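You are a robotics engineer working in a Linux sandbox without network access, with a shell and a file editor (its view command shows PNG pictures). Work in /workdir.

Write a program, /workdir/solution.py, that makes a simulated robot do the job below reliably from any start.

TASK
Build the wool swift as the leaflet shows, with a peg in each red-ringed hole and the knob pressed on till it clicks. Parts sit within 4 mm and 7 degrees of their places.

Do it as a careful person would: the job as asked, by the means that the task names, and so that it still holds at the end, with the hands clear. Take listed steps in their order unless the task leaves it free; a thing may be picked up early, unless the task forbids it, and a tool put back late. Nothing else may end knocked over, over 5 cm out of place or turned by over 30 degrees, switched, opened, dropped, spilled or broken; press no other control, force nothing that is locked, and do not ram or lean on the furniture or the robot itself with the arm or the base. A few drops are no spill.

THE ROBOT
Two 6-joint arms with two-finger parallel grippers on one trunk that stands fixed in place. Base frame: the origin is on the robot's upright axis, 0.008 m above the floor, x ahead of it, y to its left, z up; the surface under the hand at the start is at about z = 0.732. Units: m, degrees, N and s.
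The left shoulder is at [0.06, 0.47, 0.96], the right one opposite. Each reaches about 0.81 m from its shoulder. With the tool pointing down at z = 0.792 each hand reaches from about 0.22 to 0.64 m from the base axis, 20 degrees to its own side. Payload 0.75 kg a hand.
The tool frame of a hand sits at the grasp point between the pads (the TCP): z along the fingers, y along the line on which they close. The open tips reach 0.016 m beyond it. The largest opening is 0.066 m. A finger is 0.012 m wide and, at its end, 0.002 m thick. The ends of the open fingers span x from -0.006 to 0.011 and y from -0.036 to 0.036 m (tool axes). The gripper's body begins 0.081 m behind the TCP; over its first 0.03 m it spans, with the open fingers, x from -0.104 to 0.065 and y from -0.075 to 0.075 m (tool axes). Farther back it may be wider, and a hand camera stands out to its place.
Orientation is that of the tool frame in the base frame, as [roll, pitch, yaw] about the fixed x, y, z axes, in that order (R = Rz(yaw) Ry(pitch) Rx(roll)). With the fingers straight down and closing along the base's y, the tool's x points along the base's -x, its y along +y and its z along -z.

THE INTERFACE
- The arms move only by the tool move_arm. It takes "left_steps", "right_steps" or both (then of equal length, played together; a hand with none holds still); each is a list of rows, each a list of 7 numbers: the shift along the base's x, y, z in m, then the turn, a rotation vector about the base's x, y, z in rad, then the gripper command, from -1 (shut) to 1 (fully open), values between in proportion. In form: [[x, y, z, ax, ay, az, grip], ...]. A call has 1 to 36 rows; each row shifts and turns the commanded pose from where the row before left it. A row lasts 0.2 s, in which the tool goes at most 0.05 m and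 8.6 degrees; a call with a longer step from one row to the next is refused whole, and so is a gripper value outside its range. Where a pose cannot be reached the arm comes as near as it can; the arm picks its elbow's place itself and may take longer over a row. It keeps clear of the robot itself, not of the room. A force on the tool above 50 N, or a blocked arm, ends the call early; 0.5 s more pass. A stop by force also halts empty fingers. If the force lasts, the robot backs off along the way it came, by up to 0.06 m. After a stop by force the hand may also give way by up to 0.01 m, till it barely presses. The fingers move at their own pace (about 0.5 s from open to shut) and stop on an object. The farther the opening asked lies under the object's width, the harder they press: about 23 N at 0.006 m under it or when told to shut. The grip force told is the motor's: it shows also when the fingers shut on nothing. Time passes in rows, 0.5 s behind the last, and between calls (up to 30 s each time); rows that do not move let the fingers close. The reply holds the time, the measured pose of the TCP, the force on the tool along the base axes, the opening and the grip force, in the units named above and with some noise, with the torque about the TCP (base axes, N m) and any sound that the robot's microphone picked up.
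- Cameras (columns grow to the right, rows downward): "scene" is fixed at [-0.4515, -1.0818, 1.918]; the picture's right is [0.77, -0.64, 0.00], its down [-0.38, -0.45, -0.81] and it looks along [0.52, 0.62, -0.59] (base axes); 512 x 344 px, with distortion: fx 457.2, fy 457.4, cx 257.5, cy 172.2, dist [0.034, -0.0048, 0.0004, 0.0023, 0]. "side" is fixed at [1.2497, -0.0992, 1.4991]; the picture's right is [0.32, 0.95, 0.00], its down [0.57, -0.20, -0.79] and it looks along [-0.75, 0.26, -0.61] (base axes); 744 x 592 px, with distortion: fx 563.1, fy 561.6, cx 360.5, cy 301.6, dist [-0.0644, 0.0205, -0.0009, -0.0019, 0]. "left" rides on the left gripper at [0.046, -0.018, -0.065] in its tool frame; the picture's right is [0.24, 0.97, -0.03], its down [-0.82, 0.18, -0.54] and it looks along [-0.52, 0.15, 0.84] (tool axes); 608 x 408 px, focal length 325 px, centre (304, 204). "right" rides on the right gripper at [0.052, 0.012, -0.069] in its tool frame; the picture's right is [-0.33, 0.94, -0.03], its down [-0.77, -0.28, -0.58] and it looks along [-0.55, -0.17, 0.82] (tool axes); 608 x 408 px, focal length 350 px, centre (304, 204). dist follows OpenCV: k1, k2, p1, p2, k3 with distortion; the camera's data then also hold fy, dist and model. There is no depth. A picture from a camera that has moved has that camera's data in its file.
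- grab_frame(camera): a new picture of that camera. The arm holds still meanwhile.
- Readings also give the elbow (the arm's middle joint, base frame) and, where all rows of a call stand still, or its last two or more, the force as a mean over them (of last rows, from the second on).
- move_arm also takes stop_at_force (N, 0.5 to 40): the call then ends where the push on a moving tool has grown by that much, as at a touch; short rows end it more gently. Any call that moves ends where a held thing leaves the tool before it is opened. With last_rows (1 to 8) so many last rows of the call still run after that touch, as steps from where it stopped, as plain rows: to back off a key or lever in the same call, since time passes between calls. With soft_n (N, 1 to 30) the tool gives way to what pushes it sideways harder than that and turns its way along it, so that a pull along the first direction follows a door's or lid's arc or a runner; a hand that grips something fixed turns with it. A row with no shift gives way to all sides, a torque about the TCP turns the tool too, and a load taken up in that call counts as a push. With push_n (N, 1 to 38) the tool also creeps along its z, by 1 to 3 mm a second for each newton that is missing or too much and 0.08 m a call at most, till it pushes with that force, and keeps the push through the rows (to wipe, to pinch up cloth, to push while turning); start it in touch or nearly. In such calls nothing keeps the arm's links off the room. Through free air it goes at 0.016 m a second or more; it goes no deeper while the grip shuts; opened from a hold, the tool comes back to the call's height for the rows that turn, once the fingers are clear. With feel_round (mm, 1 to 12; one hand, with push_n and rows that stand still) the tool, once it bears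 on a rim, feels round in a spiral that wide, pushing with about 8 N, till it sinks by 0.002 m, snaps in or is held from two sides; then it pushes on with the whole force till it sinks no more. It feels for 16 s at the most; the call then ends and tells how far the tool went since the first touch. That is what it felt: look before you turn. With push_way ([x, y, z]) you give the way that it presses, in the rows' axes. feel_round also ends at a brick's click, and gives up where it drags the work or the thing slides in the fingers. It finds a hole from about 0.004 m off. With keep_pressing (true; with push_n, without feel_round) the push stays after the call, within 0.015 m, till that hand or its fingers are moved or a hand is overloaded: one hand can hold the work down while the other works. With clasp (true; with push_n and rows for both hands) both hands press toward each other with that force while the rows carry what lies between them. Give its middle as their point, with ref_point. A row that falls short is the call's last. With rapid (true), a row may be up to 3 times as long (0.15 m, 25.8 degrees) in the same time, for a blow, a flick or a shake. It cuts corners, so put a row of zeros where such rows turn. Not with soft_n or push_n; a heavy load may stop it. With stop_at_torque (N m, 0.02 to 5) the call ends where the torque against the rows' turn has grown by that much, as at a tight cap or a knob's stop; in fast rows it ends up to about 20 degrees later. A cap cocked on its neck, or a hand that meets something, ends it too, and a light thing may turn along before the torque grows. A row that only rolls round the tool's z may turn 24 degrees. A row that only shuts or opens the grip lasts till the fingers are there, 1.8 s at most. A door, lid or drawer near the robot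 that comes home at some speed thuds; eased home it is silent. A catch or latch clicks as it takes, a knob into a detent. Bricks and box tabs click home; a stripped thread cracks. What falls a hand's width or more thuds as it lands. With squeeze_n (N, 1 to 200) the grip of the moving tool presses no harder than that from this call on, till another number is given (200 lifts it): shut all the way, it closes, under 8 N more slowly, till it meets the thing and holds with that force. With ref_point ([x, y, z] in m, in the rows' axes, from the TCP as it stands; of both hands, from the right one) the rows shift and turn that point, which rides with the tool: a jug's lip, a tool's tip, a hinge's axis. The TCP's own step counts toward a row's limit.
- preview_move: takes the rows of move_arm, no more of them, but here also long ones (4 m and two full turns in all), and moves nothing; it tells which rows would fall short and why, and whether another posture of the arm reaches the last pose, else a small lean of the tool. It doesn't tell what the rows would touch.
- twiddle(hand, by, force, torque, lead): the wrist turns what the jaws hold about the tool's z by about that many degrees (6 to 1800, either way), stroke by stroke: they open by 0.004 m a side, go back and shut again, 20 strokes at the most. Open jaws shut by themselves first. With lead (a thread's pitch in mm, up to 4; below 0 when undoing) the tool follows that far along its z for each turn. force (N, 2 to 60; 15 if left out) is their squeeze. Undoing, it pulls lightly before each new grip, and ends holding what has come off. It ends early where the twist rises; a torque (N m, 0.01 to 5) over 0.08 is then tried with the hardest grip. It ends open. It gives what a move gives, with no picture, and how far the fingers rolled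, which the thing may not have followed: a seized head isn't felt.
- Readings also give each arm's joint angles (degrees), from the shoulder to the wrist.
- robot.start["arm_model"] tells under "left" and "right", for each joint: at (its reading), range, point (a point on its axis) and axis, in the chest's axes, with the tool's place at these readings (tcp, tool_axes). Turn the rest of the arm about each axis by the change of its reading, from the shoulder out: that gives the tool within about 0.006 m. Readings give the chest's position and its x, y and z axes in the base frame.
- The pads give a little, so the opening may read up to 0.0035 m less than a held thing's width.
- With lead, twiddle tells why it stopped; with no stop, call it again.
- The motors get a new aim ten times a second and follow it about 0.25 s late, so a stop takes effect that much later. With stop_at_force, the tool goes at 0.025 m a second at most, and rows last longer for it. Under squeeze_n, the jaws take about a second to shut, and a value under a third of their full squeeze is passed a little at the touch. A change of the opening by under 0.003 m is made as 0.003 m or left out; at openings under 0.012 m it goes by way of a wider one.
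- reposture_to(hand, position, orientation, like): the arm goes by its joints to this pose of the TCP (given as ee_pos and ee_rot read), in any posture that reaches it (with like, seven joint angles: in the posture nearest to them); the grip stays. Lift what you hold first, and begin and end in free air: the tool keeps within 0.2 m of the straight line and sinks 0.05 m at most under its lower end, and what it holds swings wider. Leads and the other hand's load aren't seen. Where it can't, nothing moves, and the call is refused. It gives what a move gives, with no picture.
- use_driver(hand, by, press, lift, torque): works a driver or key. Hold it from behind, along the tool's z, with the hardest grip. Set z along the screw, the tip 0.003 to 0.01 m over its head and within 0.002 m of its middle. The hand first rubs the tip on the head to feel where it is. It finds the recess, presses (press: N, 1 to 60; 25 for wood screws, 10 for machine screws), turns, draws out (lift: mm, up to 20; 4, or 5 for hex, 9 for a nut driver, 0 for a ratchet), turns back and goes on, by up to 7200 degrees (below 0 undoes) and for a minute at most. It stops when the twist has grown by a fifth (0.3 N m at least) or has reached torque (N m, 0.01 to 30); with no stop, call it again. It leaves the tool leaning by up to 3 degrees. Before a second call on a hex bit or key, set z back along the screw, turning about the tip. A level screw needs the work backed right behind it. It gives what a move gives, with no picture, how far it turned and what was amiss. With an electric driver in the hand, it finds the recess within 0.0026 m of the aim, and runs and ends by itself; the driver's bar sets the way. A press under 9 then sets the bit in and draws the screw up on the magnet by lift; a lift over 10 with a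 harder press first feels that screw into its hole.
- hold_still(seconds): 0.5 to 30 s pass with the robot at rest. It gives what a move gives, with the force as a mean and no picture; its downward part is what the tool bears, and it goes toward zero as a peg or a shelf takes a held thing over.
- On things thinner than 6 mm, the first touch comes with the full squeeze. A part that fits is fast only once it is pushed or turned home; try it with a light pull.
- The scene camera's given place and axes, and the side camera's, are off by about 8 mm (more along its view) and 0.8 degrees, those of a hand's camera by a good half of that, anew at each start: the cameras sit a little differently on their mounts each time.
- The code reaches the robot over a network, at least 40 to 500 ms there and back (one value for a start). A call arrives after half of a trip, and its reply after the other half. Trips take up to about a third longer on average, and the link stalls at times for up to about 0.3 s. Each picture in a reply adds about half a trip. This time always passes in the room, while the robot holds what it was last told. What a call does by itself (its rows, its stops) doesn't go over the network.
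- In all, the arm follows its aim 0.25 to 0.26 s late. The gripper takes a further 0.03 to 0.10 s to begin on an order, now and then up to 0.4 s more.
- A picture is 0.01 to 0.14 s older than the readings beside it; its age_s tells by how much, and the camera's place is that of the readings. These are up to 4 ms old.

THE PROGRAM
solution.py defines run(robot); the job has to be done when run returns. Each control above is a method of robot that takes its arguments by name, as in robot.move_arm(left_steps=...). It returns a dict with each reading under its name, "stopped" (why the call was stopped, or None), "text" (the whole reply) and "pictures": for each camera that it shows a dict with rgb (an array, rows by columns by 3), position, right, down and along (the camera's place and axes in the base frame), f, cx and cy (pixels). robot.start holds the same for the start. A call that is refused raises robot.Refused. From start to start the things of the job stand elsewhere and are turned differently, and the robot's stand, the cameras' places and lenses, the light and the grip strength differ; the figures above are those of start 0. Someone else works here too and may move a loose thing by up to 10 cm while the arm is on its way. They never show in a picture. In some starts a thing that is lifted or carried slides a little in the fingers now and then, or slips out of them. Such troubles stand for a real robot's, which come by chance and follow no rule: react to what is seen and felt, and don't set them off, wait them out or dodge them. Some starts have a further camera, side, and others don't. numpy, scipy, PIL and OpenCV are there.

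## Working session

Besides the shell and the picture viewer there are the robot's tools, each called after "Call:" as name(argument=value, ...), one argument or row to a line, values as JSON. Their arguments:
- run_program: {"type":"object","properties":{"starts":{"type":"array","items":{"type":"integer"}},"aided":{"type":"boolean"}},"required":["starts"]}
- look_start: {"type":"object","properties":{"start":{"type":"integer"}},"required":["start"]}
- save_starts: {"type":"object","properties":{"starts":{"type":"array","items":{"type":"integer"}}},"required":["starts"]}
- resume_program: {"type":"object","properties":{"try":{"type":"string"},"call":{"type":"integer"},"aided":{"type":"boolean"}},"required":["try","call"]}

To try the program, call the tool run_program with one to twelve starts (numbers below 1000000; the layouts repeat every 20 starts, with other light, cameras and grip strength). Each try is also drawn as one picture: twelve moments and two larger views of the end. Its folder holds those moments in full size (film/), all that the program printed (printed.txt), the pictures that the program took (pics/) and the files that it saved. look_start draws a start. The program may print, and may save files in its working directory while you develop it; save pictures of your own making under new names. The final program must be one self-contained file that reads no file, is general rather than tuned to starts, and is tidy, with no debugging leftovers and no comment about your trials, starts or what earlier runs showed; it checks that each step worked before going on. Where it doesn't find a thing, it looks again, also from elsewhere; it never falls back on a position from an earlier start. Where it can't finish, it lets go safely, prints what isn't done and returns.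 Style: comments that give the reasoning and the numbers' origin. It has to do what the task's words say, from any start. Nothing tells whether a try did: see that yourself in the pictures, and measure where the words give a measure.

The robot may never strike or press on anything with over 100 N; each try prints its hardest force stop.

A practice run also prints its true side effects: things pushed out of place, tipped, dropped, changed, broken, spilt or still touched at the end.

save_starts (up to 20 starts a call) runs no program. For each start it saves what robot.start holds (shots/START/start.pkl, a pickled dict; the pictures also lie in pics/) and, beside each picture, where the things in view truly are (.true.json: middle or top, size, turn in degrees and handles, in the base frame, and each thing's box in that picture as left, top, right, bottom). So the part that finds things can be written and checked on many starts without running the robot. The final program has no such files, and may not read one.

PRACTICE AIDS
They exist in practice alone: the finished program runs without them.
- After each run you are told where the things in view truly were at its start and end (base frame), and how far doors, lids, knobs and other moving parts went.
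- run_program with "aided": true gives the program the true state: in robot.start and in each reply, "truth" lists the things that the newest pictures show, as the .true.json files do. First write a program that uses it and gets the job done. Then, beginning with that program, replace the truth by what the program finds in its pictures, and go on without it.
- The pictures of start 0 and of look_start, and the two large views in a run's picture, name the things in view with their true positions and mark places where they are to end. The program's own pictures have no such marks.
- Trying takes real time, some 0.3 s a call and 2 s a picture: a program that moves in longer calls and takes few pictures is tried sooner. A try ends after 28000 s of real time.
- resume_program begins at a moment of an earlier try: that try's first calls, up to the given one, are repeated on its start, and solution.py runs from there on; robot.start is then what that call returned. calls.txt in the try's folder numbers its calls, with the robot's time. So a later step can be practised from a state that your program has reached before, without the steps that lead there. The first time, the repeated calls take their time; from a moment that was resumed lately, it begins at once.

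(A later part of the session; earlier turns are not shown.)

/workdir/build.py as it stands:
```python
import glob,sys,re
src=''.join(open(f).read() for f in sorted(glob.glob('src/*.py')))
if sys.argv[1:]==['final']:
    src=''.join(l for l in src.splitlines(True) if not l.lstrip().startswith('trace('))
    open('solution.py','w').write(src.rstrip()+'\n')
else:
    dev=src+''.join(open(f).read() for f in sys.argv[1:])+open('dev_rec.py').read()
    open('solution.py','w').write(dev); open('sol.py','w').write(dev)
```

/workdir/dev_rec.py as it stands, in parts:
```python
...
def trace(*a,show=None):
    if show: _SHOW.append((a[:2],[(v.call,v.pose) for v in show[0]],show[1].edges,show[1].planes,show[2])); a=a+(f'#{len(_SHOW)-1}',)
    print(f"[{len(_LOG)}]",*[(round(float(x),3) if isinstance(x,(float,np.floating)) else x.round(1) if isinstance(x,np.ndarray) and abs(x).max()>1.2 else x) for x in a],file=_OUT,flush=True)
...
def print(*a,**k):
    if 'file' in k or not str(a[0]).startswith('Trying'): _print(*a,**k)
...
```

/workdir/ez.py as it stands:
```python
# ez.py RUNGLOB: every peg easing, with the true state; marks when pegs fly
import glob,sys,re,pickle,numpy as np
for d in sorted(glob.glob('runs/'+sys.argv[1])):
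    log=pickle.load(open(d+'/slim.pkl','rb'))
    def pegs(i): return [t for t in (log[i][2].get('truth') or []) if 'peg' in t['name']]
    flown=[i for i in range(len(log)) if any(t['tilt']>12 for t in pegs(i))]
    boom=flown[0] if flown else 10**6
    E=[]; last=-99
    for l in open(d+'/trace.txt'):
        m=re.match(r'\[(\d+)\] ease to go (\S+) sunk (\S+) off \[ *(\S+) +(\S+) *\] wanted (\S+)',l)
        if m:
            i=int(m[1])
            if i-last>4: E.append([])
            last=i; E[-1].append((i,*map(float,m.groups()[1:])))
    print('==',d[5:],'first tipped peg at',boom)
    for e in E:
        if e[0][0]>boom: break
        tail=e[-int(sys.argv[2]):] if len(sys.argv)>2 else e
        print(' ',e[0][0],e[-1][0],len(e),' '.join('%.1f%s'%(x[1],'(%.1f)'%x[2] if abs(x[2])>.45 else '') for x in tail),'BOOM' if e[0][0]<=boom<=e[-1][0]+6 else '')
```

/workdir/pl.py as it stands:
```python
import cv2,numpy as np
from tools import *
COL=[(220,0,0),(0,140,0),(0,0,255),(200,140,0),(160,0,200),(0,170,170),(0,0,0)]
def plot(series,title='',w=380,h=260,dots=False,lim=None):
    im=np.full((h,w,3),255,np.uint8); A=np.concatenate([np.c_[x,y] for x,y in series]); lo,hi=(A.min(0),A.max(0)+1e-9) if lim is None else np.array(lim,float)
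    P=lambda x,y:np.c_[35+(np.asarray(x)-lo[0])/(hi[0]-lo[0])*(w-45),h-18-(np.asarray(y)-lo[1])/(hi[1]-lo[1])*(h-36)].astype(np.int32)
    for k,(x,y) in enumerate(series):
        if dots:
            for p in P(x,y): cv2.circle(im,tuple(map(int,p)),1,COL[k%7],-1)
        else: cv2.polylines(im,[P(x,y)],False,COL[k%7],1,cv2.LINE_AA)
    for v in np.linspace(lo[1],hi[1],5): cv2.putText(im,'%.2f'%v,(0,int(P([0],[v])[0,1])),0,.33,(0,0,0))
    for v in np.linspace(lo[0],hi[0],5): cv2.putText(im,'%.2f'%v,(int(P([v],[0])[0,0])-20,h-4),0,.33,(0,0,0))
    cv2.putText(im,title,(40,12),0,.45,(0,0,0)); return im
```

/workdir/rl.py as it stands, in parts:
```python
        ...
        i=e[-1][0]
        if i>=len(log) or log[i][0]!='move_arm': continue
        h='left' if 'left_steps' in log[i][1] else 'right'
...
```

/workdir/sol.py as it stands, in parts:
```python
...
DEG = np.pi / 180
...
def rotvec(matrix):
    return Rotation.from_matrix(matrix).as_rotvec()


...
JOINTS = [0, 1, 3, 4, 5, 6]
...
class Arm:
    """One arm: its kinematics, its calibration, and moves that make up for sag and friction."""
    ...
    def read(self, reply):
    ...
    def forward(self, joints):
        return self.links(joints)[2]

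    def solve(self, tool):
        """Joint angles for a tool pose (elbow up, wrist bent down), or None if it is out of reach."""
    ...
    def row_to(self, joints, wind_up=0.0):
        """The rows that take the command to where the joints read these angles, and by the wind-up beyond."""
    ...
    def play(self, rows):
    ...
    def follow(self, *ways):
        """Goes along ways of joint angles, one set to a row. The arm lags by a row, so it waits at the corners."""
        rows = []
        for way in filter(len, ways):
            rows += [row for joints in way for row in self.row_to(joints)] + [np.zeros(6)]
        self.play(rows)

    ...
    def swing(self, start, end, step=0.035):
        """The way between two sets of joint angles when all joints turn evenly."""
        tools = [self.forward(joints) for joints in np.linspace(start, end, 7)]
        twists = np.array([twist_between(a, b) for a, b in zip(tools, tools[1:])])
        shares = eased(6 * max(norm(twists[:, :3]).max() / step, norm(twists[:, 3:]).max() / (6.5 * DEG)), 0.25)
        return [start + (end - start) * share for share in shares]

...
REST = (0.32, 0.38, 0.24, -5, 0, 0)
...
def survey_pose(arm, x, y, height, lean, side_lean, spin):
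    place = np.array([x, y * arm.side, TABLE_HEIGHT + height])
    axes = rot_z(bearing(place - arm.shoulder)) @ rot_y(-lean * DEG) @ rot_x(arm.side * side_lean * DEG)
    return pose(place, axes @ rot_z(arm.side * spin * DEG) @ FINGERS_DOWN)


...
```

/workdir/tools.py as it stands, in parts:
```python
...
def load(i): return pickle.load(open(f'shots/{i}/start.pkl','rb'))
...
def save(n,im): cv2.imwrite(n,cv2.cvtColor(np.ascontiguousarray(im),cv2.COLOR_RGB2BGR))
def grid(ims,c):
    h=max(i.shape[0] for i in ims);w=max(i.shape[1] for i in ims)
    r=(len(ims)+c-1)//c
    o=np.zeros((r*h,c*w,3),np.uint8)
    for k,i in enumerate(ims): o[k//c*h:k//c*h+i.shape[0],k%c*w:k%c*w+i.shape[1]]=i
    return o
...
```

```bash
cd /workdir && sed -i 's/if i>=len(log) or/if i+1>=len(log) or/' rl.py && python rl.py "019*" 2>&1 | grep -v -i warn | tail -n +5
```

```text
85 459 togo 2.0 sunk  0.1 tilt 0 1 lean 46 rotor [ 0 -1] [0 0] hand [-0.2 -0.4 -1.2] dF [-5 -7 -2] sq 32.2 
85 509 togo 0.8 sunk  0.7 tilt 1 1 lean 40 rotor [0 0] [0 0] hand [-0.3  0.  -0.8] dF [-1  0  0] sq 33.2 
85 562 togo 2.2 sunk  0.2 tilt 1 1 lean 17 rotor [0 0] [0 0] hand [ 0.   0.2 -0.7] dF [1 0 0] sq 32.7 
85 614 togo 2.2 sunk  0.0 tilt 0 2 lean 17 rotor [0 0] [0 0] hand [ 0.1 -0.1 -0.1] dF [-4 -3 -1] sq 33.4 
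86 449 togo 3.2 sunk  0.1 tilt 0 2 lean 29 rotor [0 0] [1 0] hand [-0.7 -0.1 -2.2] dF [0 1 0] sq 33.3 BOOM
86 564 togo 1.7 sunk -0.1 tilt 0 1 lean 24 rotor [0 0] [0 0] hand [-0.2  0.1  0. ] dF [-1 -4  1] sq 33.0 
86 619 togo 3.3 sunk -0.1 tilt 1 1 lean 17 rotor [ 0 -1] [0 0] hand [ 0.4 -0.4 -0.3] dF [-5 -6 -1] sq 33.2 
86 682 togo 4.0 sunk  0.0 tilt 1 2 lean 17 rotor [0 0] [0 0] hand [-0.2 -0.3 -1.1] dF [ 1  0 -2] sq 33.0 
87 434 togo 1.2 sunk  0.1 tilt 0 1 lean 34 rotor [0 0] [0 0] hand [-0.6 -0.4 -1.4] dF [-12 -16  -1] sq 23.8 
87 498 togo 3.8 sunk  0.0 tilt 0 2 lean 35 rotor [0 0] [0 0] hand [-0.4  0.1 -0.3] dF [-14  -9  -1] sq 23.7 
87 559 togo 2.3 sunk  0.1 tilt 1 0 lean 13 rotor [0 0] [0 0] hand [ 0.8 -0.9 -1.1] dF [ 1  0 -2] sq 24.7 
87 627 togo 1.9 sunk  0.2 tilt 0 2 lean 13 rotor [ 0 -1] [0 0] hand [ 0.3 -0.1 -0.1] dF [-8 -7 -1] sq 23.8 
90 427 togo 2.8 sunk  0.0 tilt 0 1 lean 46 rotor [0 0] [0 0] hand [-0.1 -0.1 -0.3] dF [0 0 0] sq 33.0 
90 474 togo 4.4 sunk -1.6 tilt 0 1 lean 39 rotor [ 0 -1] [-3 -1] hand [-0.2  0.1 -1.4] dF [-2 -4 -1] sq 32.4 
90 528 togo 3.3 sunk  0.6 tilt 1 0 lean 15 rotor [0 0] [0 0] hand [ 0.1  0.4 -0.1] dF [ 0  0 -1] sq 32.7 
90 583 togo 4.1 sunk -0.0 tilt 1 1 lean 23 rotor [0 0] [0 0] hand [ 1.3 -0.4 -0.4] dF [0 0 0] sq 33.4 
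91 508 togo 3.8 sunk  0.2 tilt 0 1 lean 45 rotor [0 0] [0 0] hand [ 0.2 -0.1 -0.1] dF [ -5 -10   0] sq 32.5 
91 562 togo 1.4 sunk -0.1 tilt 1 1 lean 45 rotor [0 0] [0 0] hand [ 0.6 -0.3 -0.7] dF [-7 -9  1] sq 32.9 
91 617 togo 4.1 sunk -0.0 tilt 1 1 lean 15 rotor [0 0] [0 0] hand [ 0.3 -0.2 -0.8] dF [-2 -6 -1] sq 33.6 
91 677 togo 2.6 sunk  0.1 tilt 0 1 lean 16 rotor [0 0] [0 0] hand [-0.1 -0.1 -0.1] dF [-4 -6 -1] sq 33.1 
92 435 togo 3.1 sunk -0.2 tilt 1 1 lean 33 rotor [ 0 -1] [0 0] hand [ 0.4 -0.9 -2.2] dF [ -9 -10  -2] sq 30.4 
92 500 togo 2.7 sunk -0.0 tilt 1 1 lean 28 rotor [0 0] [0 0] hand [-0.3 -0.5 -0.5] dF [ -7 -10  -1] sq 32.7 
92 562 togo 3.8 sunk  0.3 tilt 1 1 lean 14 rotor [0 0] [0 0] hand [ 0.4 -0.3  0. ] dF [ 0 -1 -1] sq 33.3 
92 700 togo 4.1 sunk  0.7 tilt 1 0 lean 15 rotor [0 0] [0 0] hand [ 0.2 -0.2  0.1] dF [ 4 10  1] sq 32.9 
94 410 togo 1.4 sunk -0.0 tilt 0 1 lean 41 rotor [0 0] [0 0] hand [ 0.4  0.  -0.2] dF [ 1 -1  1] sq 33.1 
94 463 togo 2.5 sunk  0.2 tilt 0 1 lean 35 rotor [0 0] [-1 -4] hand [-0.1 -0.4 -0.4] dF [-10 -11   0] sq 33.0 BOOMBOOM
94 680 togo 3.8 sunk -0.0 tilt 1 1 lean 16 rotor [0 0] [0 0] hand [ 0.1  0.2 -0.3] dF [-2 -6 -2] sq 33.3 
94 735 togo 4.4 sunk -0.1 tilt 1 1 lean 21 rotor [0 0] [0 0] hand [ 0.  -0.1 -0.1] dF [-4 -5 -2] sq 33.3 
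94 815 togo 3.9 sunk  0.0 tilt 0 0 lean 40 rotor [0 0] [0 0] hand [ 0.7 -0.3  0.4] dF [-4 -6 -1] sq 33.0 
95 473 togo 4.1 sunk -0.3 tilt 0 1 lean 35 rotor [0 0] [0 0] hand [ 0.2 -0.3  0. ] dF [-10 -12   0] sq 29.6 
95 525 togo 4.1 sunk  0.1 tilt 0 1 lean 36 rotor [0 0] [0 0] hand [-0.3 -0.9 -4.4] dF [ 1  1 -2] sq 29.4 
95 576 togo 3.2 sunk  0.2 tilt 1 1 lean 15 rotor [0 0] [0 0] hand [ 0.2 -0.7 -1.7] dF [ 0  1 -1] sq 29.2 
95 625 togo 4.4 sunk  0.1 tilt 1 2 lean 25 rotor [0 0] [0 2] hand [-0.2  0.2 -0.1] dF [-2 -1 -1] sq 28.9 BOOMBOOMBOOMBOOM
97 541 togo 2.6 sunk -0.0 tilt 1 1 lean 28 rotor [0 0] [0 0] hand [-0.1 -0.3 -2.2] dF [ 0 -1 -1] sq 31.2 
97 598 togo 4.2 sunk  0.0 tilt 0 1 lean 29 rotor [0 0] [0 0] hand [-0.4  0.  -1. ] dF [0 1 0] sq 31.2 
97 645 togo 3.9 sunk  0.2 tilt 1 1 lean 12 rotor [0 0] [0 0] hand [-0.6  0.1 -0.4] dF [-7 -6 -2] sq 31.1 
97 705 togo 0.7 sunk -5.8 tilt 1 1 lean 15 rotor [-3  1] [0 0] hand [0. 0. 0.] dF [-1 -3  0] sq 31.0 
99 487 togo 2.6 sunk -0.0 tilt 0 1 lean 42 rotor [-1 -1] [0 1] hand [-0.6  0.3 -0.7] dF [-4 -5 -1] sq 30.8 
99 544 togo 3.7 sunk  0.1 tilt 0 1 lean 32 rotor [ 0 -1] [0 0] hand [ 0.5 -0.4  0. ] dF [ 0 -3  0] sq 31.3 
99 613 togo 3.8 sunk -0.0 tilt 3 4 lean 12 rotor [0 0] [-1  1] hand [-0.2 -0.4 -1.5] dF [-4 -9 -2] sq 31.5 BOOMBOOMBOOM
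99 750 togo 3.8 sunk -0.0 tilt 0 1 lean 55 rotor [0 0] [0 0] hand [-1.5  0.6 -1.8] dF [-2  0  1] sq 31.2 
99 824 togo 3.1 sunk  0.1 tilt 1 1 lean 54 rotor [0 0] [0 0] hand [ 0.   0.2 -0.2] dF [ 0  8 -2] sq 31.1 
99 873 togo 3.7 sunk  0.1 tilt 0 1 lean 13 rotor [0 0] [0 0] hand [ 0.1 -0.2 -0.2] dF [-4 -6 -1] sq 30.7 
```

```bash
cd /workdir
cat jp.py; for i in 4 5 6; do echo "--- exp$i"; cat exp$i.py | cut -c1-220 | head -40; done
```

```text
# jp.py run hand lo hi [state file]: reckoned command minus reading by joint
import sol as S, numpy as np, pickle, sys, os
from pl import *
run,h,lo,hi=sys.argv[1],sys.argv[2],int(sys.argv[3]),int(sys.argv[4])
st,log=pickle.load(open(f'runs/{run}/log.pkl','rb'))
class R: start=st
B=S.restore(R); a=B.arms[h=='right']; C=a.command.copy(); Q=[]
for i,(n,k,r) in enumerate(log):
    if h+'_steps' in k:
        for row in k[h+'_steps']: C=S.pose(C[:3,3]+row[:3],S.rot(row[3:6])@C[:3,:3])
        a.read(r)
        if lo<=i<hi: Q.append(np.r_[i,a.solve(C)/S.DEG,a.joints/S.DEG,(a.tool@a.hold)[2,3]*1e3])
Q=np.array(Q); n=Q[:,0]
ims=[plot([(n,Q[:,1+j]),(n,Q[:,7+j])],f'joint {j} red cmd, green read',w=760,h=270) for j in range(5)]+[plot([(n,Q[:,-1])],'tip z',w=760,h=270)]
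save('v/a.png',grid(ims,2))
--- exp4
def tell(robot,cam='right'):
    r=robot.grab_frame(camera=cam)
    trace(*[(x['name'][-4:],[round(c*1000) for c in x['centre']],x.get('tilt'),round(x.get('yaw',0))) for x in r.get('truth') or [] if x['name'].split()[0] in('swift','skein','steel')])
def arm_of(robot,name):
    class R: pass
    r=R(); r.start=dict(robot.start); r.start['pictures']=robot.grab_frame(camera=name)['pictures']; r.move_arm=robot.move_arm
    return Arm(r,name)
--- exp5
def run(robot):
    a=arm_of(robot,'right'); a.opening=0; a.heading[1]=1; a.command=a.forward(a.joints+a.lead(a.joints)); T=a.tool
    for dz in (2,4,6):
        a.settle(shifted(T,dz*MM*UP),np.array([0,0,.05]),.8*MM,1*MM,4); trace((a.tool[:3,3]-T[:3,3])/MM); tell(robot)
    a.set_opening(.026); tell(robot)
--- exp6
def run(robot):
    l,a=Arm(robot,'left'),Arm(robot,'right'); l.other,a.other=a,l
    l.follow(l.swing(l.aim,l.solve(survey_pose(l,*REST))))
    q=np.array([46,40,52,14,42,-23.])*DEG
    a.follow(a.swing(a.aim,q)); a.lead=lambda j:np.zeros(6)
    c=a.solve(a.command)
    def go(*cs):
        a.play([r for x in cs for r in a.row_to(x)]); return np.r_[np.array(a.reply['right_joint angles'])[JOINTS],np.array(a.reply['right_ee_pos'])*1e3,a.reply['right_contact_force'],a.reply['right_torque']]
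    out={}
    out['zero']=[go(c) for _ in range(12)]+[go(c,c,c,c,c) for _ in range(6)]
    for j in range(5):
        e=np.eye(6)[j]*DEG*(.2 if j==1 else .1)
        out[j]=[np.r_[go(c+k*e),k*e[j]/DEG] for k in [*range(20),*range(20,-20,-1),*range(-20,1)]]
    _pickle.dump(out,open('out.pkl','wb'))
```

```bash
cd /workdir && export OMP_NUM_THREADS=1; cat pl.py | head -30; ls runs/014_start47; cat > /tmp/p.py <<'E'
import pickle,numpy as np
from pl import *
o=pickle.load(open('runs/014_start47/out.pkl','rb')); ims=[]
for j in (0,1,2,4):
    A=np.array(o[j]); n=np.arange(len(A))
    ims.append(plot([(n,A[:,-1])]+[(n,A[:,k]-A[0,k]) for k in (1,2,4)],f'sweep joint {j}: red cmd; shoulder, elbow, pitch',w=760,h=330))
save('v/a.png',grid(ims,2))
E
PYTHONPATH=. python /tmp/p.py
```

```text
import cv2,numpy as np
from tools import *
COL=[(220,0,0),(0,140,0),(0,0,255),(200,140,0),(160,0,200),(0,170,170),(0,0,0)]
def plot(series,title='',w=380,h=260,dots=False,lim=None):
    im=np.full((h,w,3),255,np.uint8); A=np.concatenate([np.c_[x,y] for x,y in series]); lo,hi=(A.min(0),A.max(0)+1e-9) if lim is None else np.array(lim,float)
    P=lambda x,y:np.c_[35+(np.asarray(x)-lo[0])/(hi[0]-lo[0])*(w-45),h-18-(np.asarray(y)-lo[1])/(hi[1]-lo[1])*(h-36)].astype(np.int32)
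    for k,(x,y) in enumerate(series):
        if dots:
            for p in P(x,y): cv2.circle(im,tuple(map(int,p)),1,COL[k%7],-1)
        else: cv2.polylines(im,[P(x,y)],False,COL[k%7],1,cv2.LINE_AA)
    for v in np.linspace(lo[1],hi[1],5): cv2.putText(im,'%.2f'%v,(0,int(P([0],[v])[0,1])),0,.33,(0,0,0))
    for v in np.linspace(lo[0],hi[0],5): cv2.putText(im,'%.2f'%v,(int(P([v],[0])[0,0])-20,h-4),0,.33,(0,0,0))
    cv2.putText(im,title,(40,12),0,.45,(0,0,0)); return im
calls.txt
film
film.png
log.pkl
out.pkl
pics
printed.txt
show.pkl
solution.py
trace.txtTraceback (most recent call last):
  File "/tmp/p.py", line 2, in <module>
    from pl import *
  File "/workdir/pl.py", line 1, in <module>
    import cv2,numpy as np
ModuleNotFoundError: No module named 'cv2'
```

View /workdir/v/a.png

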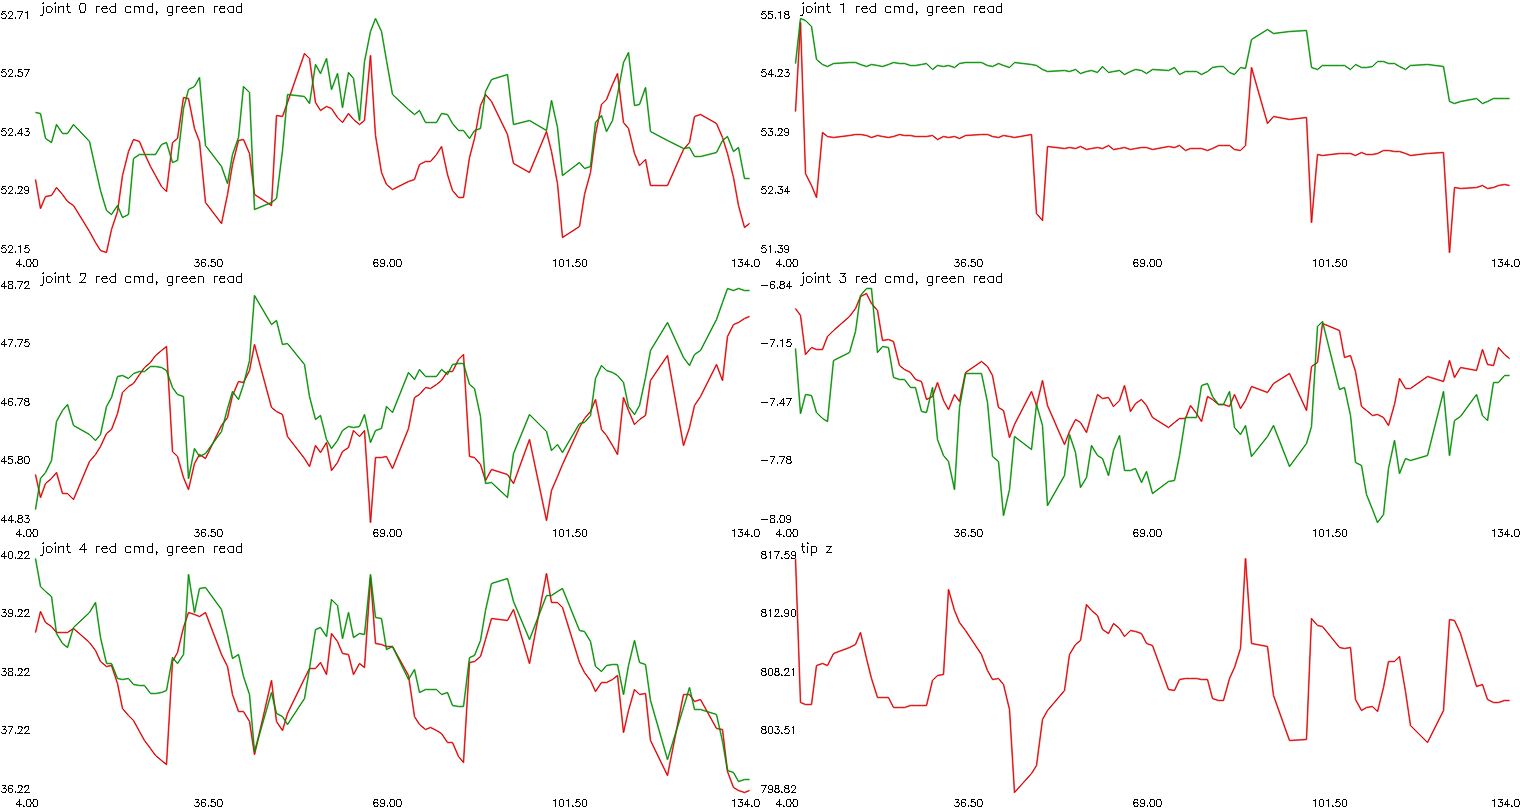

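```bash
cd /workdir && export OMP_NUM_THREADS=1; echo "PYTHONPATH=$PYTHONPATH"; rm v/a.png; python - < /tmp/p.py && ls -la v/a.png
```

```text
-rw-r--r-- 1 agent agent 114470 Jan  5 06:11 v/a.png
```

View /workdir/v/a.png

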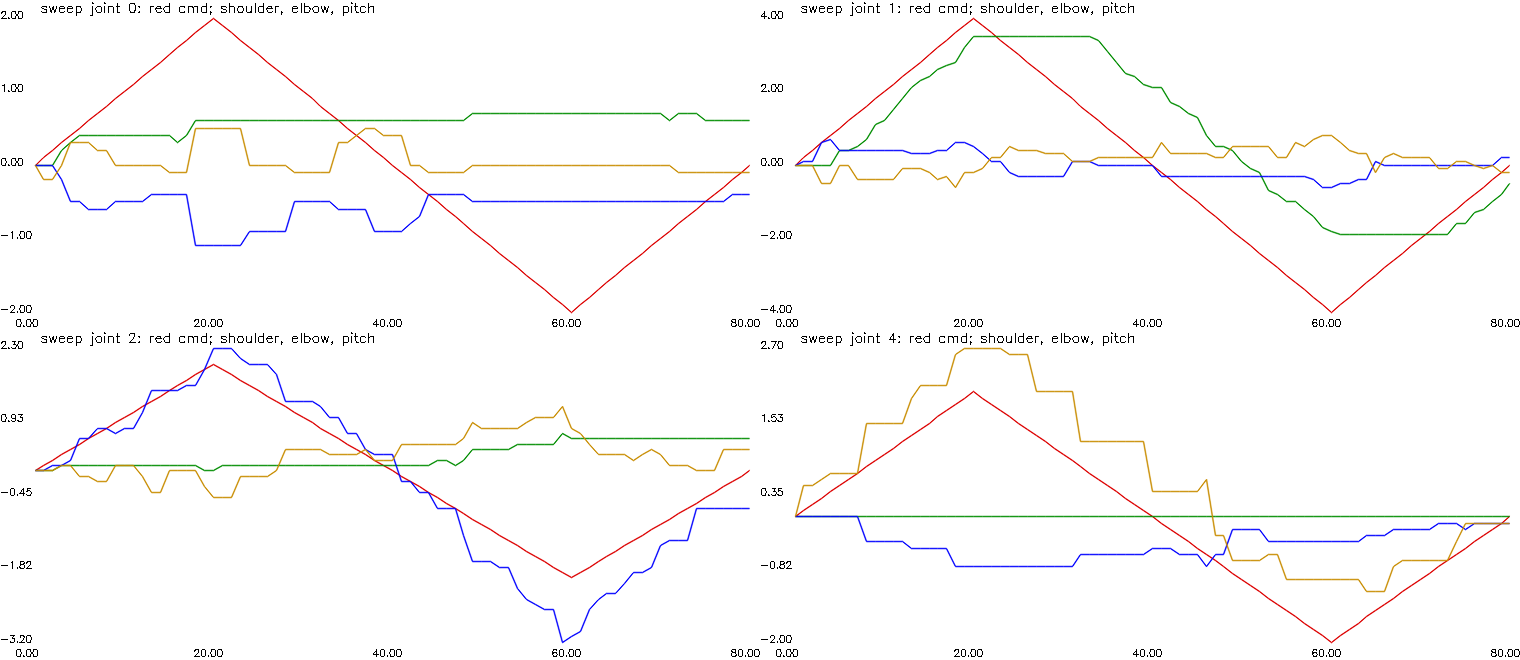

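```bash
cd /workdir && export OMP_NUM_THREADS=1; cat > /tmp/p.py <<'E'
import pickle,numpy as np, sol as S
from pl import *
o=pickle.load(open('runs/014_start47/out.pkl','rb')); ims=[]
class R: start=load(0)
a=S.Arm(R,'right')
def jac(q):
    T=a.forward(q); J=[]
    for d in 1e-5*np.eye(6):
        U=a.forward(q+d); J.append(np.r_[U[:3,3]-T[:3,3],S.rotvec(U[:3,:3]@T[:3,:3].T)]/1e-5)
    return np.array(J).T
for j in (0,4):
    A=np.array(o[j]); n=np.arange(len(A)); tau=np.array([-jac(r[:6]*S.DEG).T@r[9:15] for r in A])
    ims.append(plot([(n,A[:,-1])]+[(n,A[:,k]-A[0,k]) for k in (1,2,4,0,3)],f'sweep joint {j}: red cmd; shoulder g, elbow b, pitch y, waist violet, roll cyan',w=760,h=330))
    ims.append(plot([(n,0*n)]+[(n,tau[:,k]-tau[0,k]) for k in (1,2,4,0,3)],f'torques',w=760,h=330))
save('v/a.png',grid(ims,2))
E
python - < /tmp/p.py
```

```text
(no output)
```

View /workdir/v/a.png

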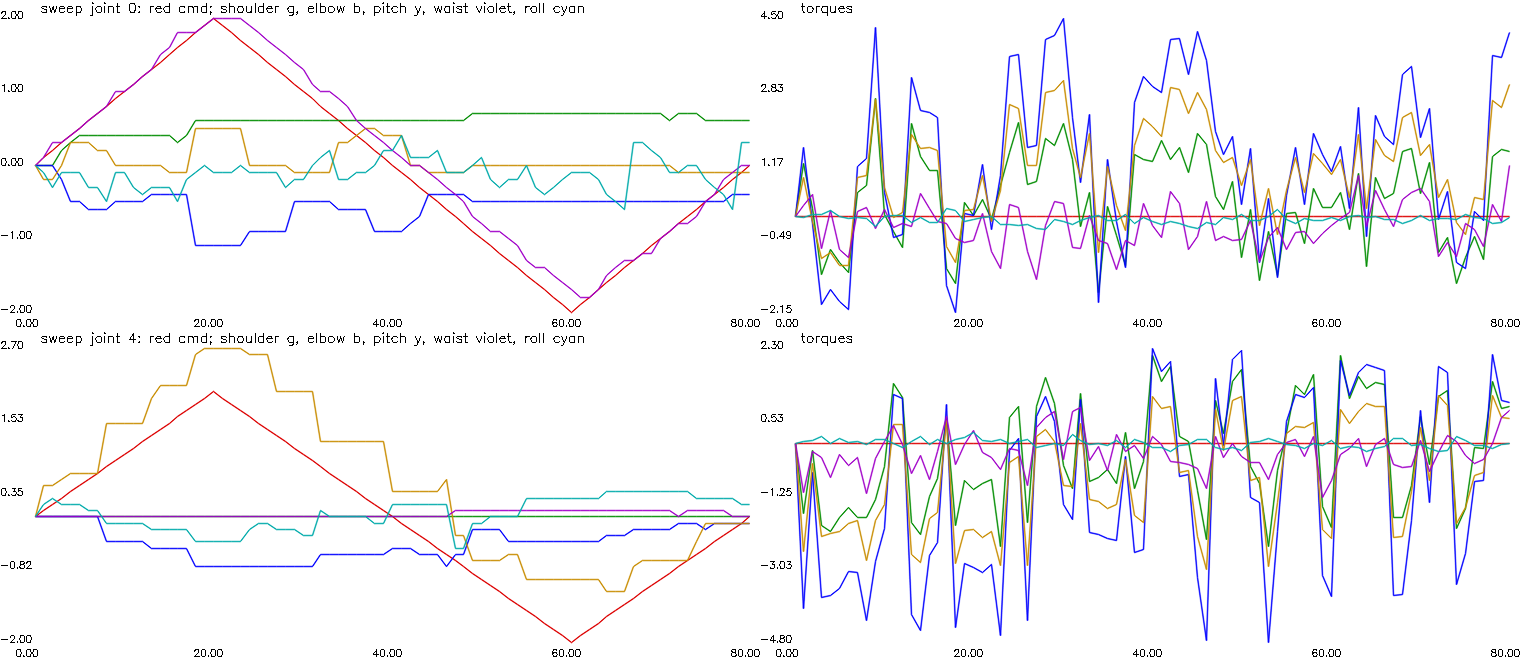

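```bash
cd /workdir && cat > exp10.py <<'E'
def run(robot):
    l,a=Arm(robot,'left'),Arm(robot,'right'); l.other,a.other=a,l
    l.follow(l.swing(l.aim,l.solve(survey_pose(l,*REST))))
    q=np.array([46,36,62,8,46,-23.])*DEG
    a.follow(a.swing(a.aim,q)); out={}
    def rec(r): return np.r_[np.array(r['right_joint angles'])[JOINTS],np.array(r['right_ee_pos'])*1e3,r['right_contact_force'],r['right_torque'],r['right_ee_rot'],r['t']]
    def row(dz=0,rz=0,g=1,dx=0): return [dx,0,dz,0,0,rz,g]
    def test(name,f,n=20):
        out[name]=[]
        try:
            for k in range(n): out[name].append(rec(f((-1)**k)))
        except Exception as e: trace(name,str(e)[:200])
    mv=lambda rows,**k: robot.move_arm(right_steps=rows,**k)
    test('zero',lambda s:mv([row()]),8)
    test('1e-6',lambda s:mv([row(s*1e-6)]))
    test('3e-5',lambda s:mv([row(s*3e-5)]))
    test('1e-4',lambda s:mv([row(s*1e-4)]))
    test('3e-4',lambda s:mv([row(s*3e-4)]))
    test('1e-3',lambda s:mv([row(s*1e-3)]))
    test('rot',lambda s:mv([row(rz=s*1e-3)]))
    test('grip',lambda s:mv([row(g=.9-.1*s)]))
    test('5x1e-4',lambda s:mv([row(s*1e-4)]*5))
    test('3e-4+0',lambda s:mv([row(s*3e-4)]+[row()]*3))
    test('stop',lambda s:mv([row(s*3e-4)],stop_at_force=40))
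    test('rapid',lambda s:mv([row(s*3e-4)],rapid=True))
    test('soft',lambda s:mv([row(s*3e-4)],soft_n=30))
    test('other',lambda s:robot.move_arm(left_steps=[row(s*1e-2)]),10)
    test('ref',lambda s:mv([row(s*3e-4)],ref_point=[0,0,-.05]))
    r=mv([row()]); p,o=r['right_ee_pos'],r['right_ee_rot']
    test('reposture',lambda s:robot.reposture_to(hand='right',position=[p[0],p[1],p[2]+.01+s*1.5e-4],orientation=list(o)))
    test('hold',lambda s:robot.hold_still(seconds=1),6)
    _pickle.dump(out,open('out.pkl','wb'))
E
python build.py exp10.py
```

```text
(no output)
```

Call:
run_program(
  starts=[47],
)

```text
start 47: the program ran to its end; ended at 289 s after 307 calls; force stops 0; side effects: none; picture: runs/020_start47/film.png
truly, at the start (base frame, m): swift foot middle [0.341, 0.111, 0.76], turned -132.0 degrees; cross foot middle [0.416, 0.254, 0.76], turned 179.0 degrees; steel spindle middle [0.399, -0.211, 0.782], turned -4.0 degrees; nylon bush middle [0.46, -0.356, 0.757], turned 39.0 degrees; swift arm middle [0.417, 0.308, 0.759], turned -176.0 degrees; swift arm middle [0.49, 0.432, 0.757], turned 172.0 degrees; skein peg middle [0.496, -0.251, 0.801], turned 154.0 degrees; skein peg middle [0.571, -0.246, 0.801], turned -86.0 degrees; skein peg middle [0.5, -0.316, 0.801], turned -86.0 degrees; skein peg middle [0.575, -0.311, 0.801], turned -32.0 degrees; red knob middle [0.319, -0.131, 0.761], turned 56.0 degrees; green work board middle [0.437, 0.008, 0.755], turned -86.0 degrees
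truly, at the end (base frame, m): swift foot middle [0.341, 0.111, 0.76], turned -132.0 degrees; cross foot middle [0.416, 0.254, 0.76], turned 179.0 degrees; steel spindle middle [0.399, -0.211, 0.782], turned -4.0 degrees; nylon bush middle [0.46, -0.356, 0.757], turned 39.0 degrees; swift arm middle [0.417, 0.308, 0.759], turned -176.0 degrees; swift arm middle [0.49, 0.432, 0.757], turned 172.0 degrees; skein peg middle [0.496, -0.251, 0.801], turned 154.0 degrees; skein peg middle [0.571, -0.246, 0.801], turned -86.0 degrees; skein peg middle [0.5, -0.316, 0.801], turned -86.0 degrees; skein peg middle [0.575, -0.311, 0.801], turned -32.0 degrees; red knob middle [0.319, -0.131, 0.761], turned 56.0 degrees; green work board middle [0.437, 0.008, 0.755], turned -86.0 degrees; green shorts middle [0.735, 0.161, 0.772], its own corners (two of the hem, then the upper outer ends) [[0.786, 0.125, 0.741], [0.76, 0.233, 0.741], [0.781, 0.251, 0.765], [0.829, 0.124, 0.744]], the middle of its top edge [0.739, 0.247, 0.785], 20% lying open; yellow long-sleeved top middle [0.747, -0.135, 0.769], its own corners (two of the hem, then the upper outer ends) [[0.718, -0.217, 0.742], [0.667, -0.079, 0.744], [0.736, -0.04, 0.75], [0.767, -0.13, 0.743]], the middle of its top edge [0.785, -0.105, 0.764], 17% lying open
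```

```bash
cd /workdir && cut -c1-200 runs/020_start47/trace.txt | head -5; python - <<'E'
import pickle,numpy as np
np.set_printoptions(suppress=True,linewidth=220,precision=2)
o=pickle.load(open('runs/020_start47/out.pkl','rb'))
for k,A in o.items():
    A=np.array(A)
    if len(A)<3: print(k,'none'); continue
    d=np.diff(A,axis=0); s=lambda x:np.sqrt((x**2).mean(0)); Fr=A[:,9:11]@[.69,.72]
    print('%-9s'%k,'dq',s(d[:,:5]),'dp',s(d[:,6:9]),'dt %.2f'%d[:,-1].mean(),'Fr',Fr.round().astype(int))
E
```

```text
[307] real time 205.443 cpu 0.775
zero      dq [0. 0. 0. 0. 0.] dp [0. 0. 0.] dt 0.80 Fr [-14 -14 -15 -14 -13 -14 -15 -14]
1e-6      dq [0.   0.02 0.   0.   0.  ] dp [0.   0.02 0.  ] dt 0.79 Fr [-15 -13 -14 -14 -14 -13 -15 -15 -14 -15 -14 -14 -14 -14 -14 -14 -14 -13 -14 -15]
3e-5      dq [0. 0. 0. 0. 0.] dp [0. 0. 0.] dt 0.81 Fr [-14 -14 -13 -14 -13 -14 -14 -14 -14 -14 -14 -13 -15 -14 -14 -14 -14 -14 -13 -14]
1e-4      dq [0.03 0.03 0.05 0.   0.02] dp [0.18 0.25 0.16] dt 0.79 Fr [-14 -14 -14 -14 -14  -8 -12 -11 -14 -14 -14 -14 -15 -15  -7 -10  -6  -6  -6 -15]
3e-4      dq [0.   0.   0.02 0.   0.  ] dp [0.02 0.02 0.  ] dt 0.80 Fr [-15 -14 -15 -15 -15 -15 -16 -15 -15 -15 -15  -3  -3 -15 -15 -14 -15 -15 -15 -15]
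1e-3      dq [0.   0.   0.   0.   0.02] dp [0. 0. 0.] dt 0.80 Fr [-15  -6 -10  -8 -12  -9  -9 -10  -2   1  -3   1   1   4   1   2   0   0   0   0]
rot       dq [0. 0. 0. 0. 0.] dp [0.   0.   0.02] dt 0.80 Fr [ 0 -1  0  3  2 -8 -7  2  3  3  3  2  4  3  1  0  1  0  3  3]
grip      dq [0.   0.   0.   0.2  0.07] dp [0.34 0.34 0.21] dt 1.11 Fr [-6 -3 -8 -1 -7  0 -8  1 -8  1 -7  0 -8 -2 -7 -3 -7 -3 -8 -8]
5x1e-4    dq [0.02 0.   0.06 0.02 0.  ] dp [0.12 0.08 0.3 ] dt 1.62 Fr [  1   1   0  -9   1   0  -3   0   0  -3  -3  -3  -4   0   0   0 -12   4  -7   1]
3e-4+0    dq [0. 0. 0. 0. 0.] dp [0. 0. 0.] dt 1.40 Fr [1 1 2 1 1 2 1 1 1 1 0 0 1 1 0 1 0 2 0 1]
stop      dq [0. 0. 0. 0. 0.] dp [0.03 0.   0.02] dt 0.81 Fr [ 0  1  1  1 -3 -4 -3 -4 -3 -3 -3 -3 -2  1  1  2  2  0  1  2]
rapid     dq [0. 0. 0. 0. 0.] dp [0.05 0.02 0.  ] dt 0.79 Fr [-2  1 -2 -3 -2 -3 -3  2  1  1 -1 -2 -1  1 -2  1  1  1  1  1]
soft      dq [0. 0. 0. 0. 0.] dp [0. 0. 0.] dt 0.79 Fr [2 2 1 1 1 1 2 1 1 1 1 2 2 2 1 1 2 1 2 1]
other     dq [0. 0. 0. 0. 0.] dp [0.   0.   0.03] dt 0.79 Fr [0 1 0 1 2 1 1 1 1 1]
ref       dq [0.   0.   0.02 0.   0.02] dp [0.03 0.14 0.24] dt 0.80 Fr [ 1  1  2  5  1  2  1  2  1  1  2  1  1  2  2  7 -1 -1 -1 -2]
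reposture dq [0.   0.02 0.   0.   0.  ] dp [0.02 0.   0.03] dt 0.80 Fr [-16 -16 -17 -16 -16 -16 -15 -16 -16 -15 -16 -16 -15 -15 -15 -16 -16 -15 -16 -16]
hold      dq [0. 0. 0. 0. 0.] dp [0.04 0.   0.  ] dt 1.58 Fr [-16 -16 -16 -16 -15 -16]
```

```bash
cd /workdir; python - <<'E'
import pickle,numpy as np
np.set_printoptions(suppress=True,linewidth=220,precision=2)
o=pickle.load(open('runs/020_start47/out.pkl','rb'))
A=np.array(o['rot'][-1:]+o['grip']); print((A[:,:9]-A[0,:9]).T[2:])
A=np.array(o['ref'][-1:]+o['reposture'][:3]); print(A[:,:9])
import glob
D=[]
for d in sorted(glob.glob('runs/019*')):
    log=pickle.load(open(d+'/slim.pkl','rb')); last=None
    for i,(n,k,r) in enumerate(log):
        if n!='move_arm': continue
        if 'right_steps' in k and last and not np.any(np.array(k['right_steps'])[:,:6]) and .009<last['right_finger_gap']<.0125 and r['right_finger_gap']>.04:
            D.append(np.r_[int(d[-2:]),i,(np.array(r['right_joint angles'])-last['right_joint angles'])[[0,1,3,4,5,6]]])
        last=r
D=np.array(D); print(D[:,2:].mean(0),D[:,2:].std(0))
for x in D:
    if tuple(x[:2]) in((84,560),(86,449),(94,463),(95,625),(99,613)): print(x)
E
```

```text
[[ 0.   0.   0.   0.   0.   0.   0.   0.   0.   0.   0.   0.   0.   0.   0.   0.   0.   0.   0.   0.   0. ]
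 [ 0.   0.   0.1  0.1  0.4  0.3  0.6  0.6  0.9  0.8  1.1  1.   1.3  1.2  1.5  1.4  1.7  1.6  1.8  1.7  1.7]
 [ 0.   0.   0.1  0.2  0.2  0.3  0.3  0.3  0.3  0.4  0.4  0.5  0.5  0.5  0.5  0.6  0.6  0.7  0.7  0.8  0.9]
 [ 0.   0.  -0.1 -0.1 -0.1 -0.1 -0.2 -0.2 -0.2 -0.2 -0.3 -0.3 -0.3 -0.3 -0.3 -0.4 -0.4 -0.4 -0.4 -0.5 -0.5]
 [ 0.   0.  -0.5 -0.5 -1.  -1.1 -1.7 -1.8 -2.3 -2.4 -2.9 -2.9 -3.4 -3.4 -3.7 -3.8 -4.2 -4.2 -4.7 -4.7 -4.9]
 [ 0.   0.   0.1 -0.1  0.  -0.2  0.6  0.4  0.8  0.7  1.2  1.   1.5  1.3  1.7  1.4  1.8  1.6  1.9  1.6  1.3]
 [ 0.   0.1 -0.1 -0.3  0.1  0.   0.1  0.   0.  -0.1  0.1  0.   0.  -0.1 -0.3 -0.5 -0.4 -0.6 -0.1 -0.3 -0.6]]
[[ 46.1  36.3  62.7   8.3  45.6 -23.5 487.3   3.8 958.1]
 [ 46.1  36.3  62.2   8.1  47.2 -23.4 485.2   2.1 958.1]
 [ 46.1  36.4  62.2   8.1  47.2 -23.4 485.1   2.1 958. ]
 [ 46.1  36.4  62.2   8.1  47.2 -23.4 485.1   2.1 958. ]]
[-0.01  0.    0.13 -0.01 -0.14 -0.01] [0.04 0.01 0.18 0.18 0.22 0.16]
[ 84.  560.    0.    0.    0.    0.1   0.1  -0.1]
[ 86.  449.    0.    0.    0.5   0.1  -0.6  -0.5]
[ 94.  463.    0.    0.    0.    0.    0.1   0.1]
[ 95.  625.    0.    0.    0.    0.1  -0.1  -0.1]
[ 99.  613.    0.    0.    0.3   0.   -0.3  -0.1]
```

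```bash
cd /workdir && python - <<'E'
import pickle,numpy as np
np.set_printoptions(suppress=True,linewidth=220,precision=2)
o=pickle.load(open('runs/020_start47/out.pkl','rb'))
for k,A in o.items(): print('%-9s'%k,A[0][:9],A[-1][:9],A[-1][15:18])
st,log=pickle.load(open('runs/020_start47/log.pkl','rb'))
print(log[140][2]['text']); print(log[140][2].keys())
E
```

```text
zero      [ 46.   35.9  62.6   7.6  46.4 -22.8 487.8   0.7 960.8] [ 46.   35.9  62.6   7.6  46.4 -22.8 487.8   0.7 960.8] [-173.    35.1 -112.5]
1e-6      [ 46.   35.9  62.6   7.6  46.4 -22.8 487.8   0.7 960.8] [ 46.   36.   62.6   7.6  46.4 -22.8 487.8   0.8 960.8] [-173.    35.1 -112.5]
3e-5      [ 46.   36.   62.6   7.6  46.4 -22.8 487.8   0.8 960.8] [ 46.   36.   62.6   7.6  46.4 -22.8 487.8   0.8 960.8] [-173.    35.1 -112.5]
1e-4      [ 46.   36.   62.6   7.6  46.4 -22.8 487.8   0.8 960.8] [ 46.2  36.2  62.3   7.6  46.3 -22.8 487.5   2.9 960.8] [-172.9   35.3 -112.3]
3e-4      [ 46.2  36.2  62.3   7.6  46.3 -22.8 487.6   3.  960.8] [ 46.2  36.2  62.2   7.6  46.3 -22.8 487.7   3.1 960.8] [-172.9   35.3 -112.3]
1e-3      [ 46.2  36.3  62.    7.6  46.3 -22.8 488.3   4.1 961.8] [ 46.2  36.3  62.    7.6  46.2 -22.8 488.3   4.1 961.8] [-172.8   35.5 -112.2]
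rot       [ 46.2  36.3  62.    7.6  46.2 -22.8 488.3   4.1 961.8] [ 46.2  36.3  62.    7.6  46.2 -22.8 488.3   4.1 961.7] [-172.8   35.5 -112.2]
grip      [ 46.2  36.3  62.    7.6  46.2 -22.8 488.3   4.1 961.8] [ 46.2  36.3  62.    9.3  47.1 -23.3 483.4   5.4 961.1] [-174.8   35.3 -113.1]
5x1e-4    [ 46.2  36.3  62.4   8.4  45.7 -23.4 487.1   5.2 960.9] [ 46.1  36.3  62.6   8.3  45.7 -23.4 487.2   4.5 959.6] [-173.2   35.7 -112.2]
3e-4+0    [ 46.1  36.3  62.6   8.3  45.7 -23.4 487.2   4.5 959.6] [ 46.1  36.3  62.6   8.3  45.7 -23.4 487.2   4.5 959.6] [-173.2   35.7 -112.2]
stop      [ 46.1  36.3  62.6   8.3  45.7 -23.4 487.2   4.5 959.6] [ 46.1  36.3  62.6   8.3  45.7 -23.4 487.2   4.5 959.5] [-173.2   35.7 -112.2]
rapid     [ 46.1  36.3  62.6   8.3  45.7 -23.4 487.3   4.5 959.5] [ 46.1  36.3  62.6   8.3  45.7 -23.4 487.3   4.4 959.5] [-173.2   35.7 -112.2]
soft      [ 46.1  36.3  62.6   8.3  45.7 -23.4 487.3   4.4 959.5] [ 46.1  36.3  62.6   8.3  45.7 -23.4 487.3   4.4 959.5] [-173.2   35.7 -112.2]
other     [ 46.1  36.3  62.6   8.3  45.7 -23.4 487.3   4.4 959.5] [ 46.1  36.3  62.6   8.3  45.7 -23.4 487.3   4.4 959.4] [-173.2   35.7 -112.2]
ref       [ 46.1  36.3  62.6   8.3  45.7 -23.4 487.3   4.4 959.4] [ 46.1  36.3  62.7   8.3  45.6 -23.5 487.3   3.8 958.1] [-173.2   35.6 -112.1]
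reposture [ 46.1  36.3  62.2   8.1  47.2 -23.4 485.2   2.1 958.1] [ 46.1  36.4  62.2   8.1  47.2 -23.4 485.1   2.1 958.1] [-173.6   34.5 -112.2]
hold      [ 46.1  36.4  62.2   8.1  47.2 -23.4 485.1   2.1 958.1] [ 46.1  36.4  62.2   8.1  47.2 -23.4 485.2   2.1 958.1] [-173.6   34.5 -112.2]
t: 120.5
left_ee_pos: [0.3208, 0.3798, 0.9894]
left_ee_rot: [180.0, -5.8, 161.1]
left_contact_force: [9.3, -4.0, 1.8]
left_mean force: [8.63, -3.81, 1.68]
left_torque: [0.03, 0.14, 0.05]
left_finger_gap: 0.0659
left_finger_force: 0.1
left_joint angles: [19.1, -10.0, 0.0, 115.0, 0.0, 80.9, 0.1]
left_elbow: [0.066, 0.468, 1.266]
right_ee_pos: [0.4854, 0.0051, 0.9617]
right_ee_rot: [-174.0, 35.5, -112.8]
right_contact_force: [-5.1, -5.3, -2.7]
right_mean force: [-3.64, -3.49, -1.28]
right_torque: [0.23, -0.14, -0.03]
right_finger_gap: 0.0591
right_finger_force: 0.1
right_joint angles: [46.2, 36.3, 0.0, 62.0, 8.6, 46.7, -23.1]
right_elbow: [0.2162, -0.307, 1.1673]
right joints allow a turn about the tool's z of: [190.0, -150.0]
chest position: [-0.0001, -0.0, 0.96]
chest axes: [[1.0, 0.0, 0.0], [0.0, 1.0, 0.0], [0.0, 0.0, 1.0]]
dict_keys(['stopped', 'text', 't', 'left_ee_pos', 'left_ee_rot', 'left_contact_force', 'left_mean force', 'left_torque', 'left_finger_gap', 'left_finger_force', 'left_joint angles', 'left_elbow', 'right_ee_pos', 'right_ee_rot', 'right_contact_force', 'right_mean force', 'right_torque', 'right_finger_gap', 'right_finger_force', 'right_joint angles', 'right_elbow', "right joints allow a turn about the tool's z of", 'chest position', 'chest axes', 'pictures'])
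```

```bash
cd /workdir; cat > exp11.py <<'E'
def run(robot):
    l,a=Arm(robot,'left'),Arm(robot,'right'); l.other,a.other=a,l
    l.follow(l.swing(l.aim,l.solve(survey_pose(l,*REST))))
    q=np.array([46,36,62,8,46,-23.])*DEG
    a.follow(a.swing(a.aim,q)); a.heading[:]=0; a.play(a.row_to(q)); a.lead=lambda j:np.zeros(6); c=a.solve(a.command); out={}
    sh=np.eye(6)[1]*DEG
    def go(*cs): a.play([r for x in cs for r in a.row_to(x)])
    def rep(x,n):
        T=a.forward(x); a.read(robot.reposture_to(hand='right',position=list(map(float,T[:3,3])),orientation=list(map(float,Rotation.from_matrix(T[:3,:3]).as_euler('xyz',degrees=True)))))
    modes=dict(plain=lambda x,n:go(x),alt=lambda x,n:go(x+.3*sh*(-1)**n),detour=lambda x,n:go(x-.5*sh,x),rep=rep)
    for name,f in modes.items():
        for j,s in((4,.1),(2,.08)):
            out[name,j]=L=[]
            for n,k in enumerate([*range(20),*range(20,-1,-1)]):
                x=c+k*s*DEG*np.eye(6)[j]; f(x,n); L.append(np.r_[x,a.joints]/DEG)
    _pickle.dump(out,open('out.pkl','wb'))
E
python build.py exp11.py
```

```text
(no output)
```

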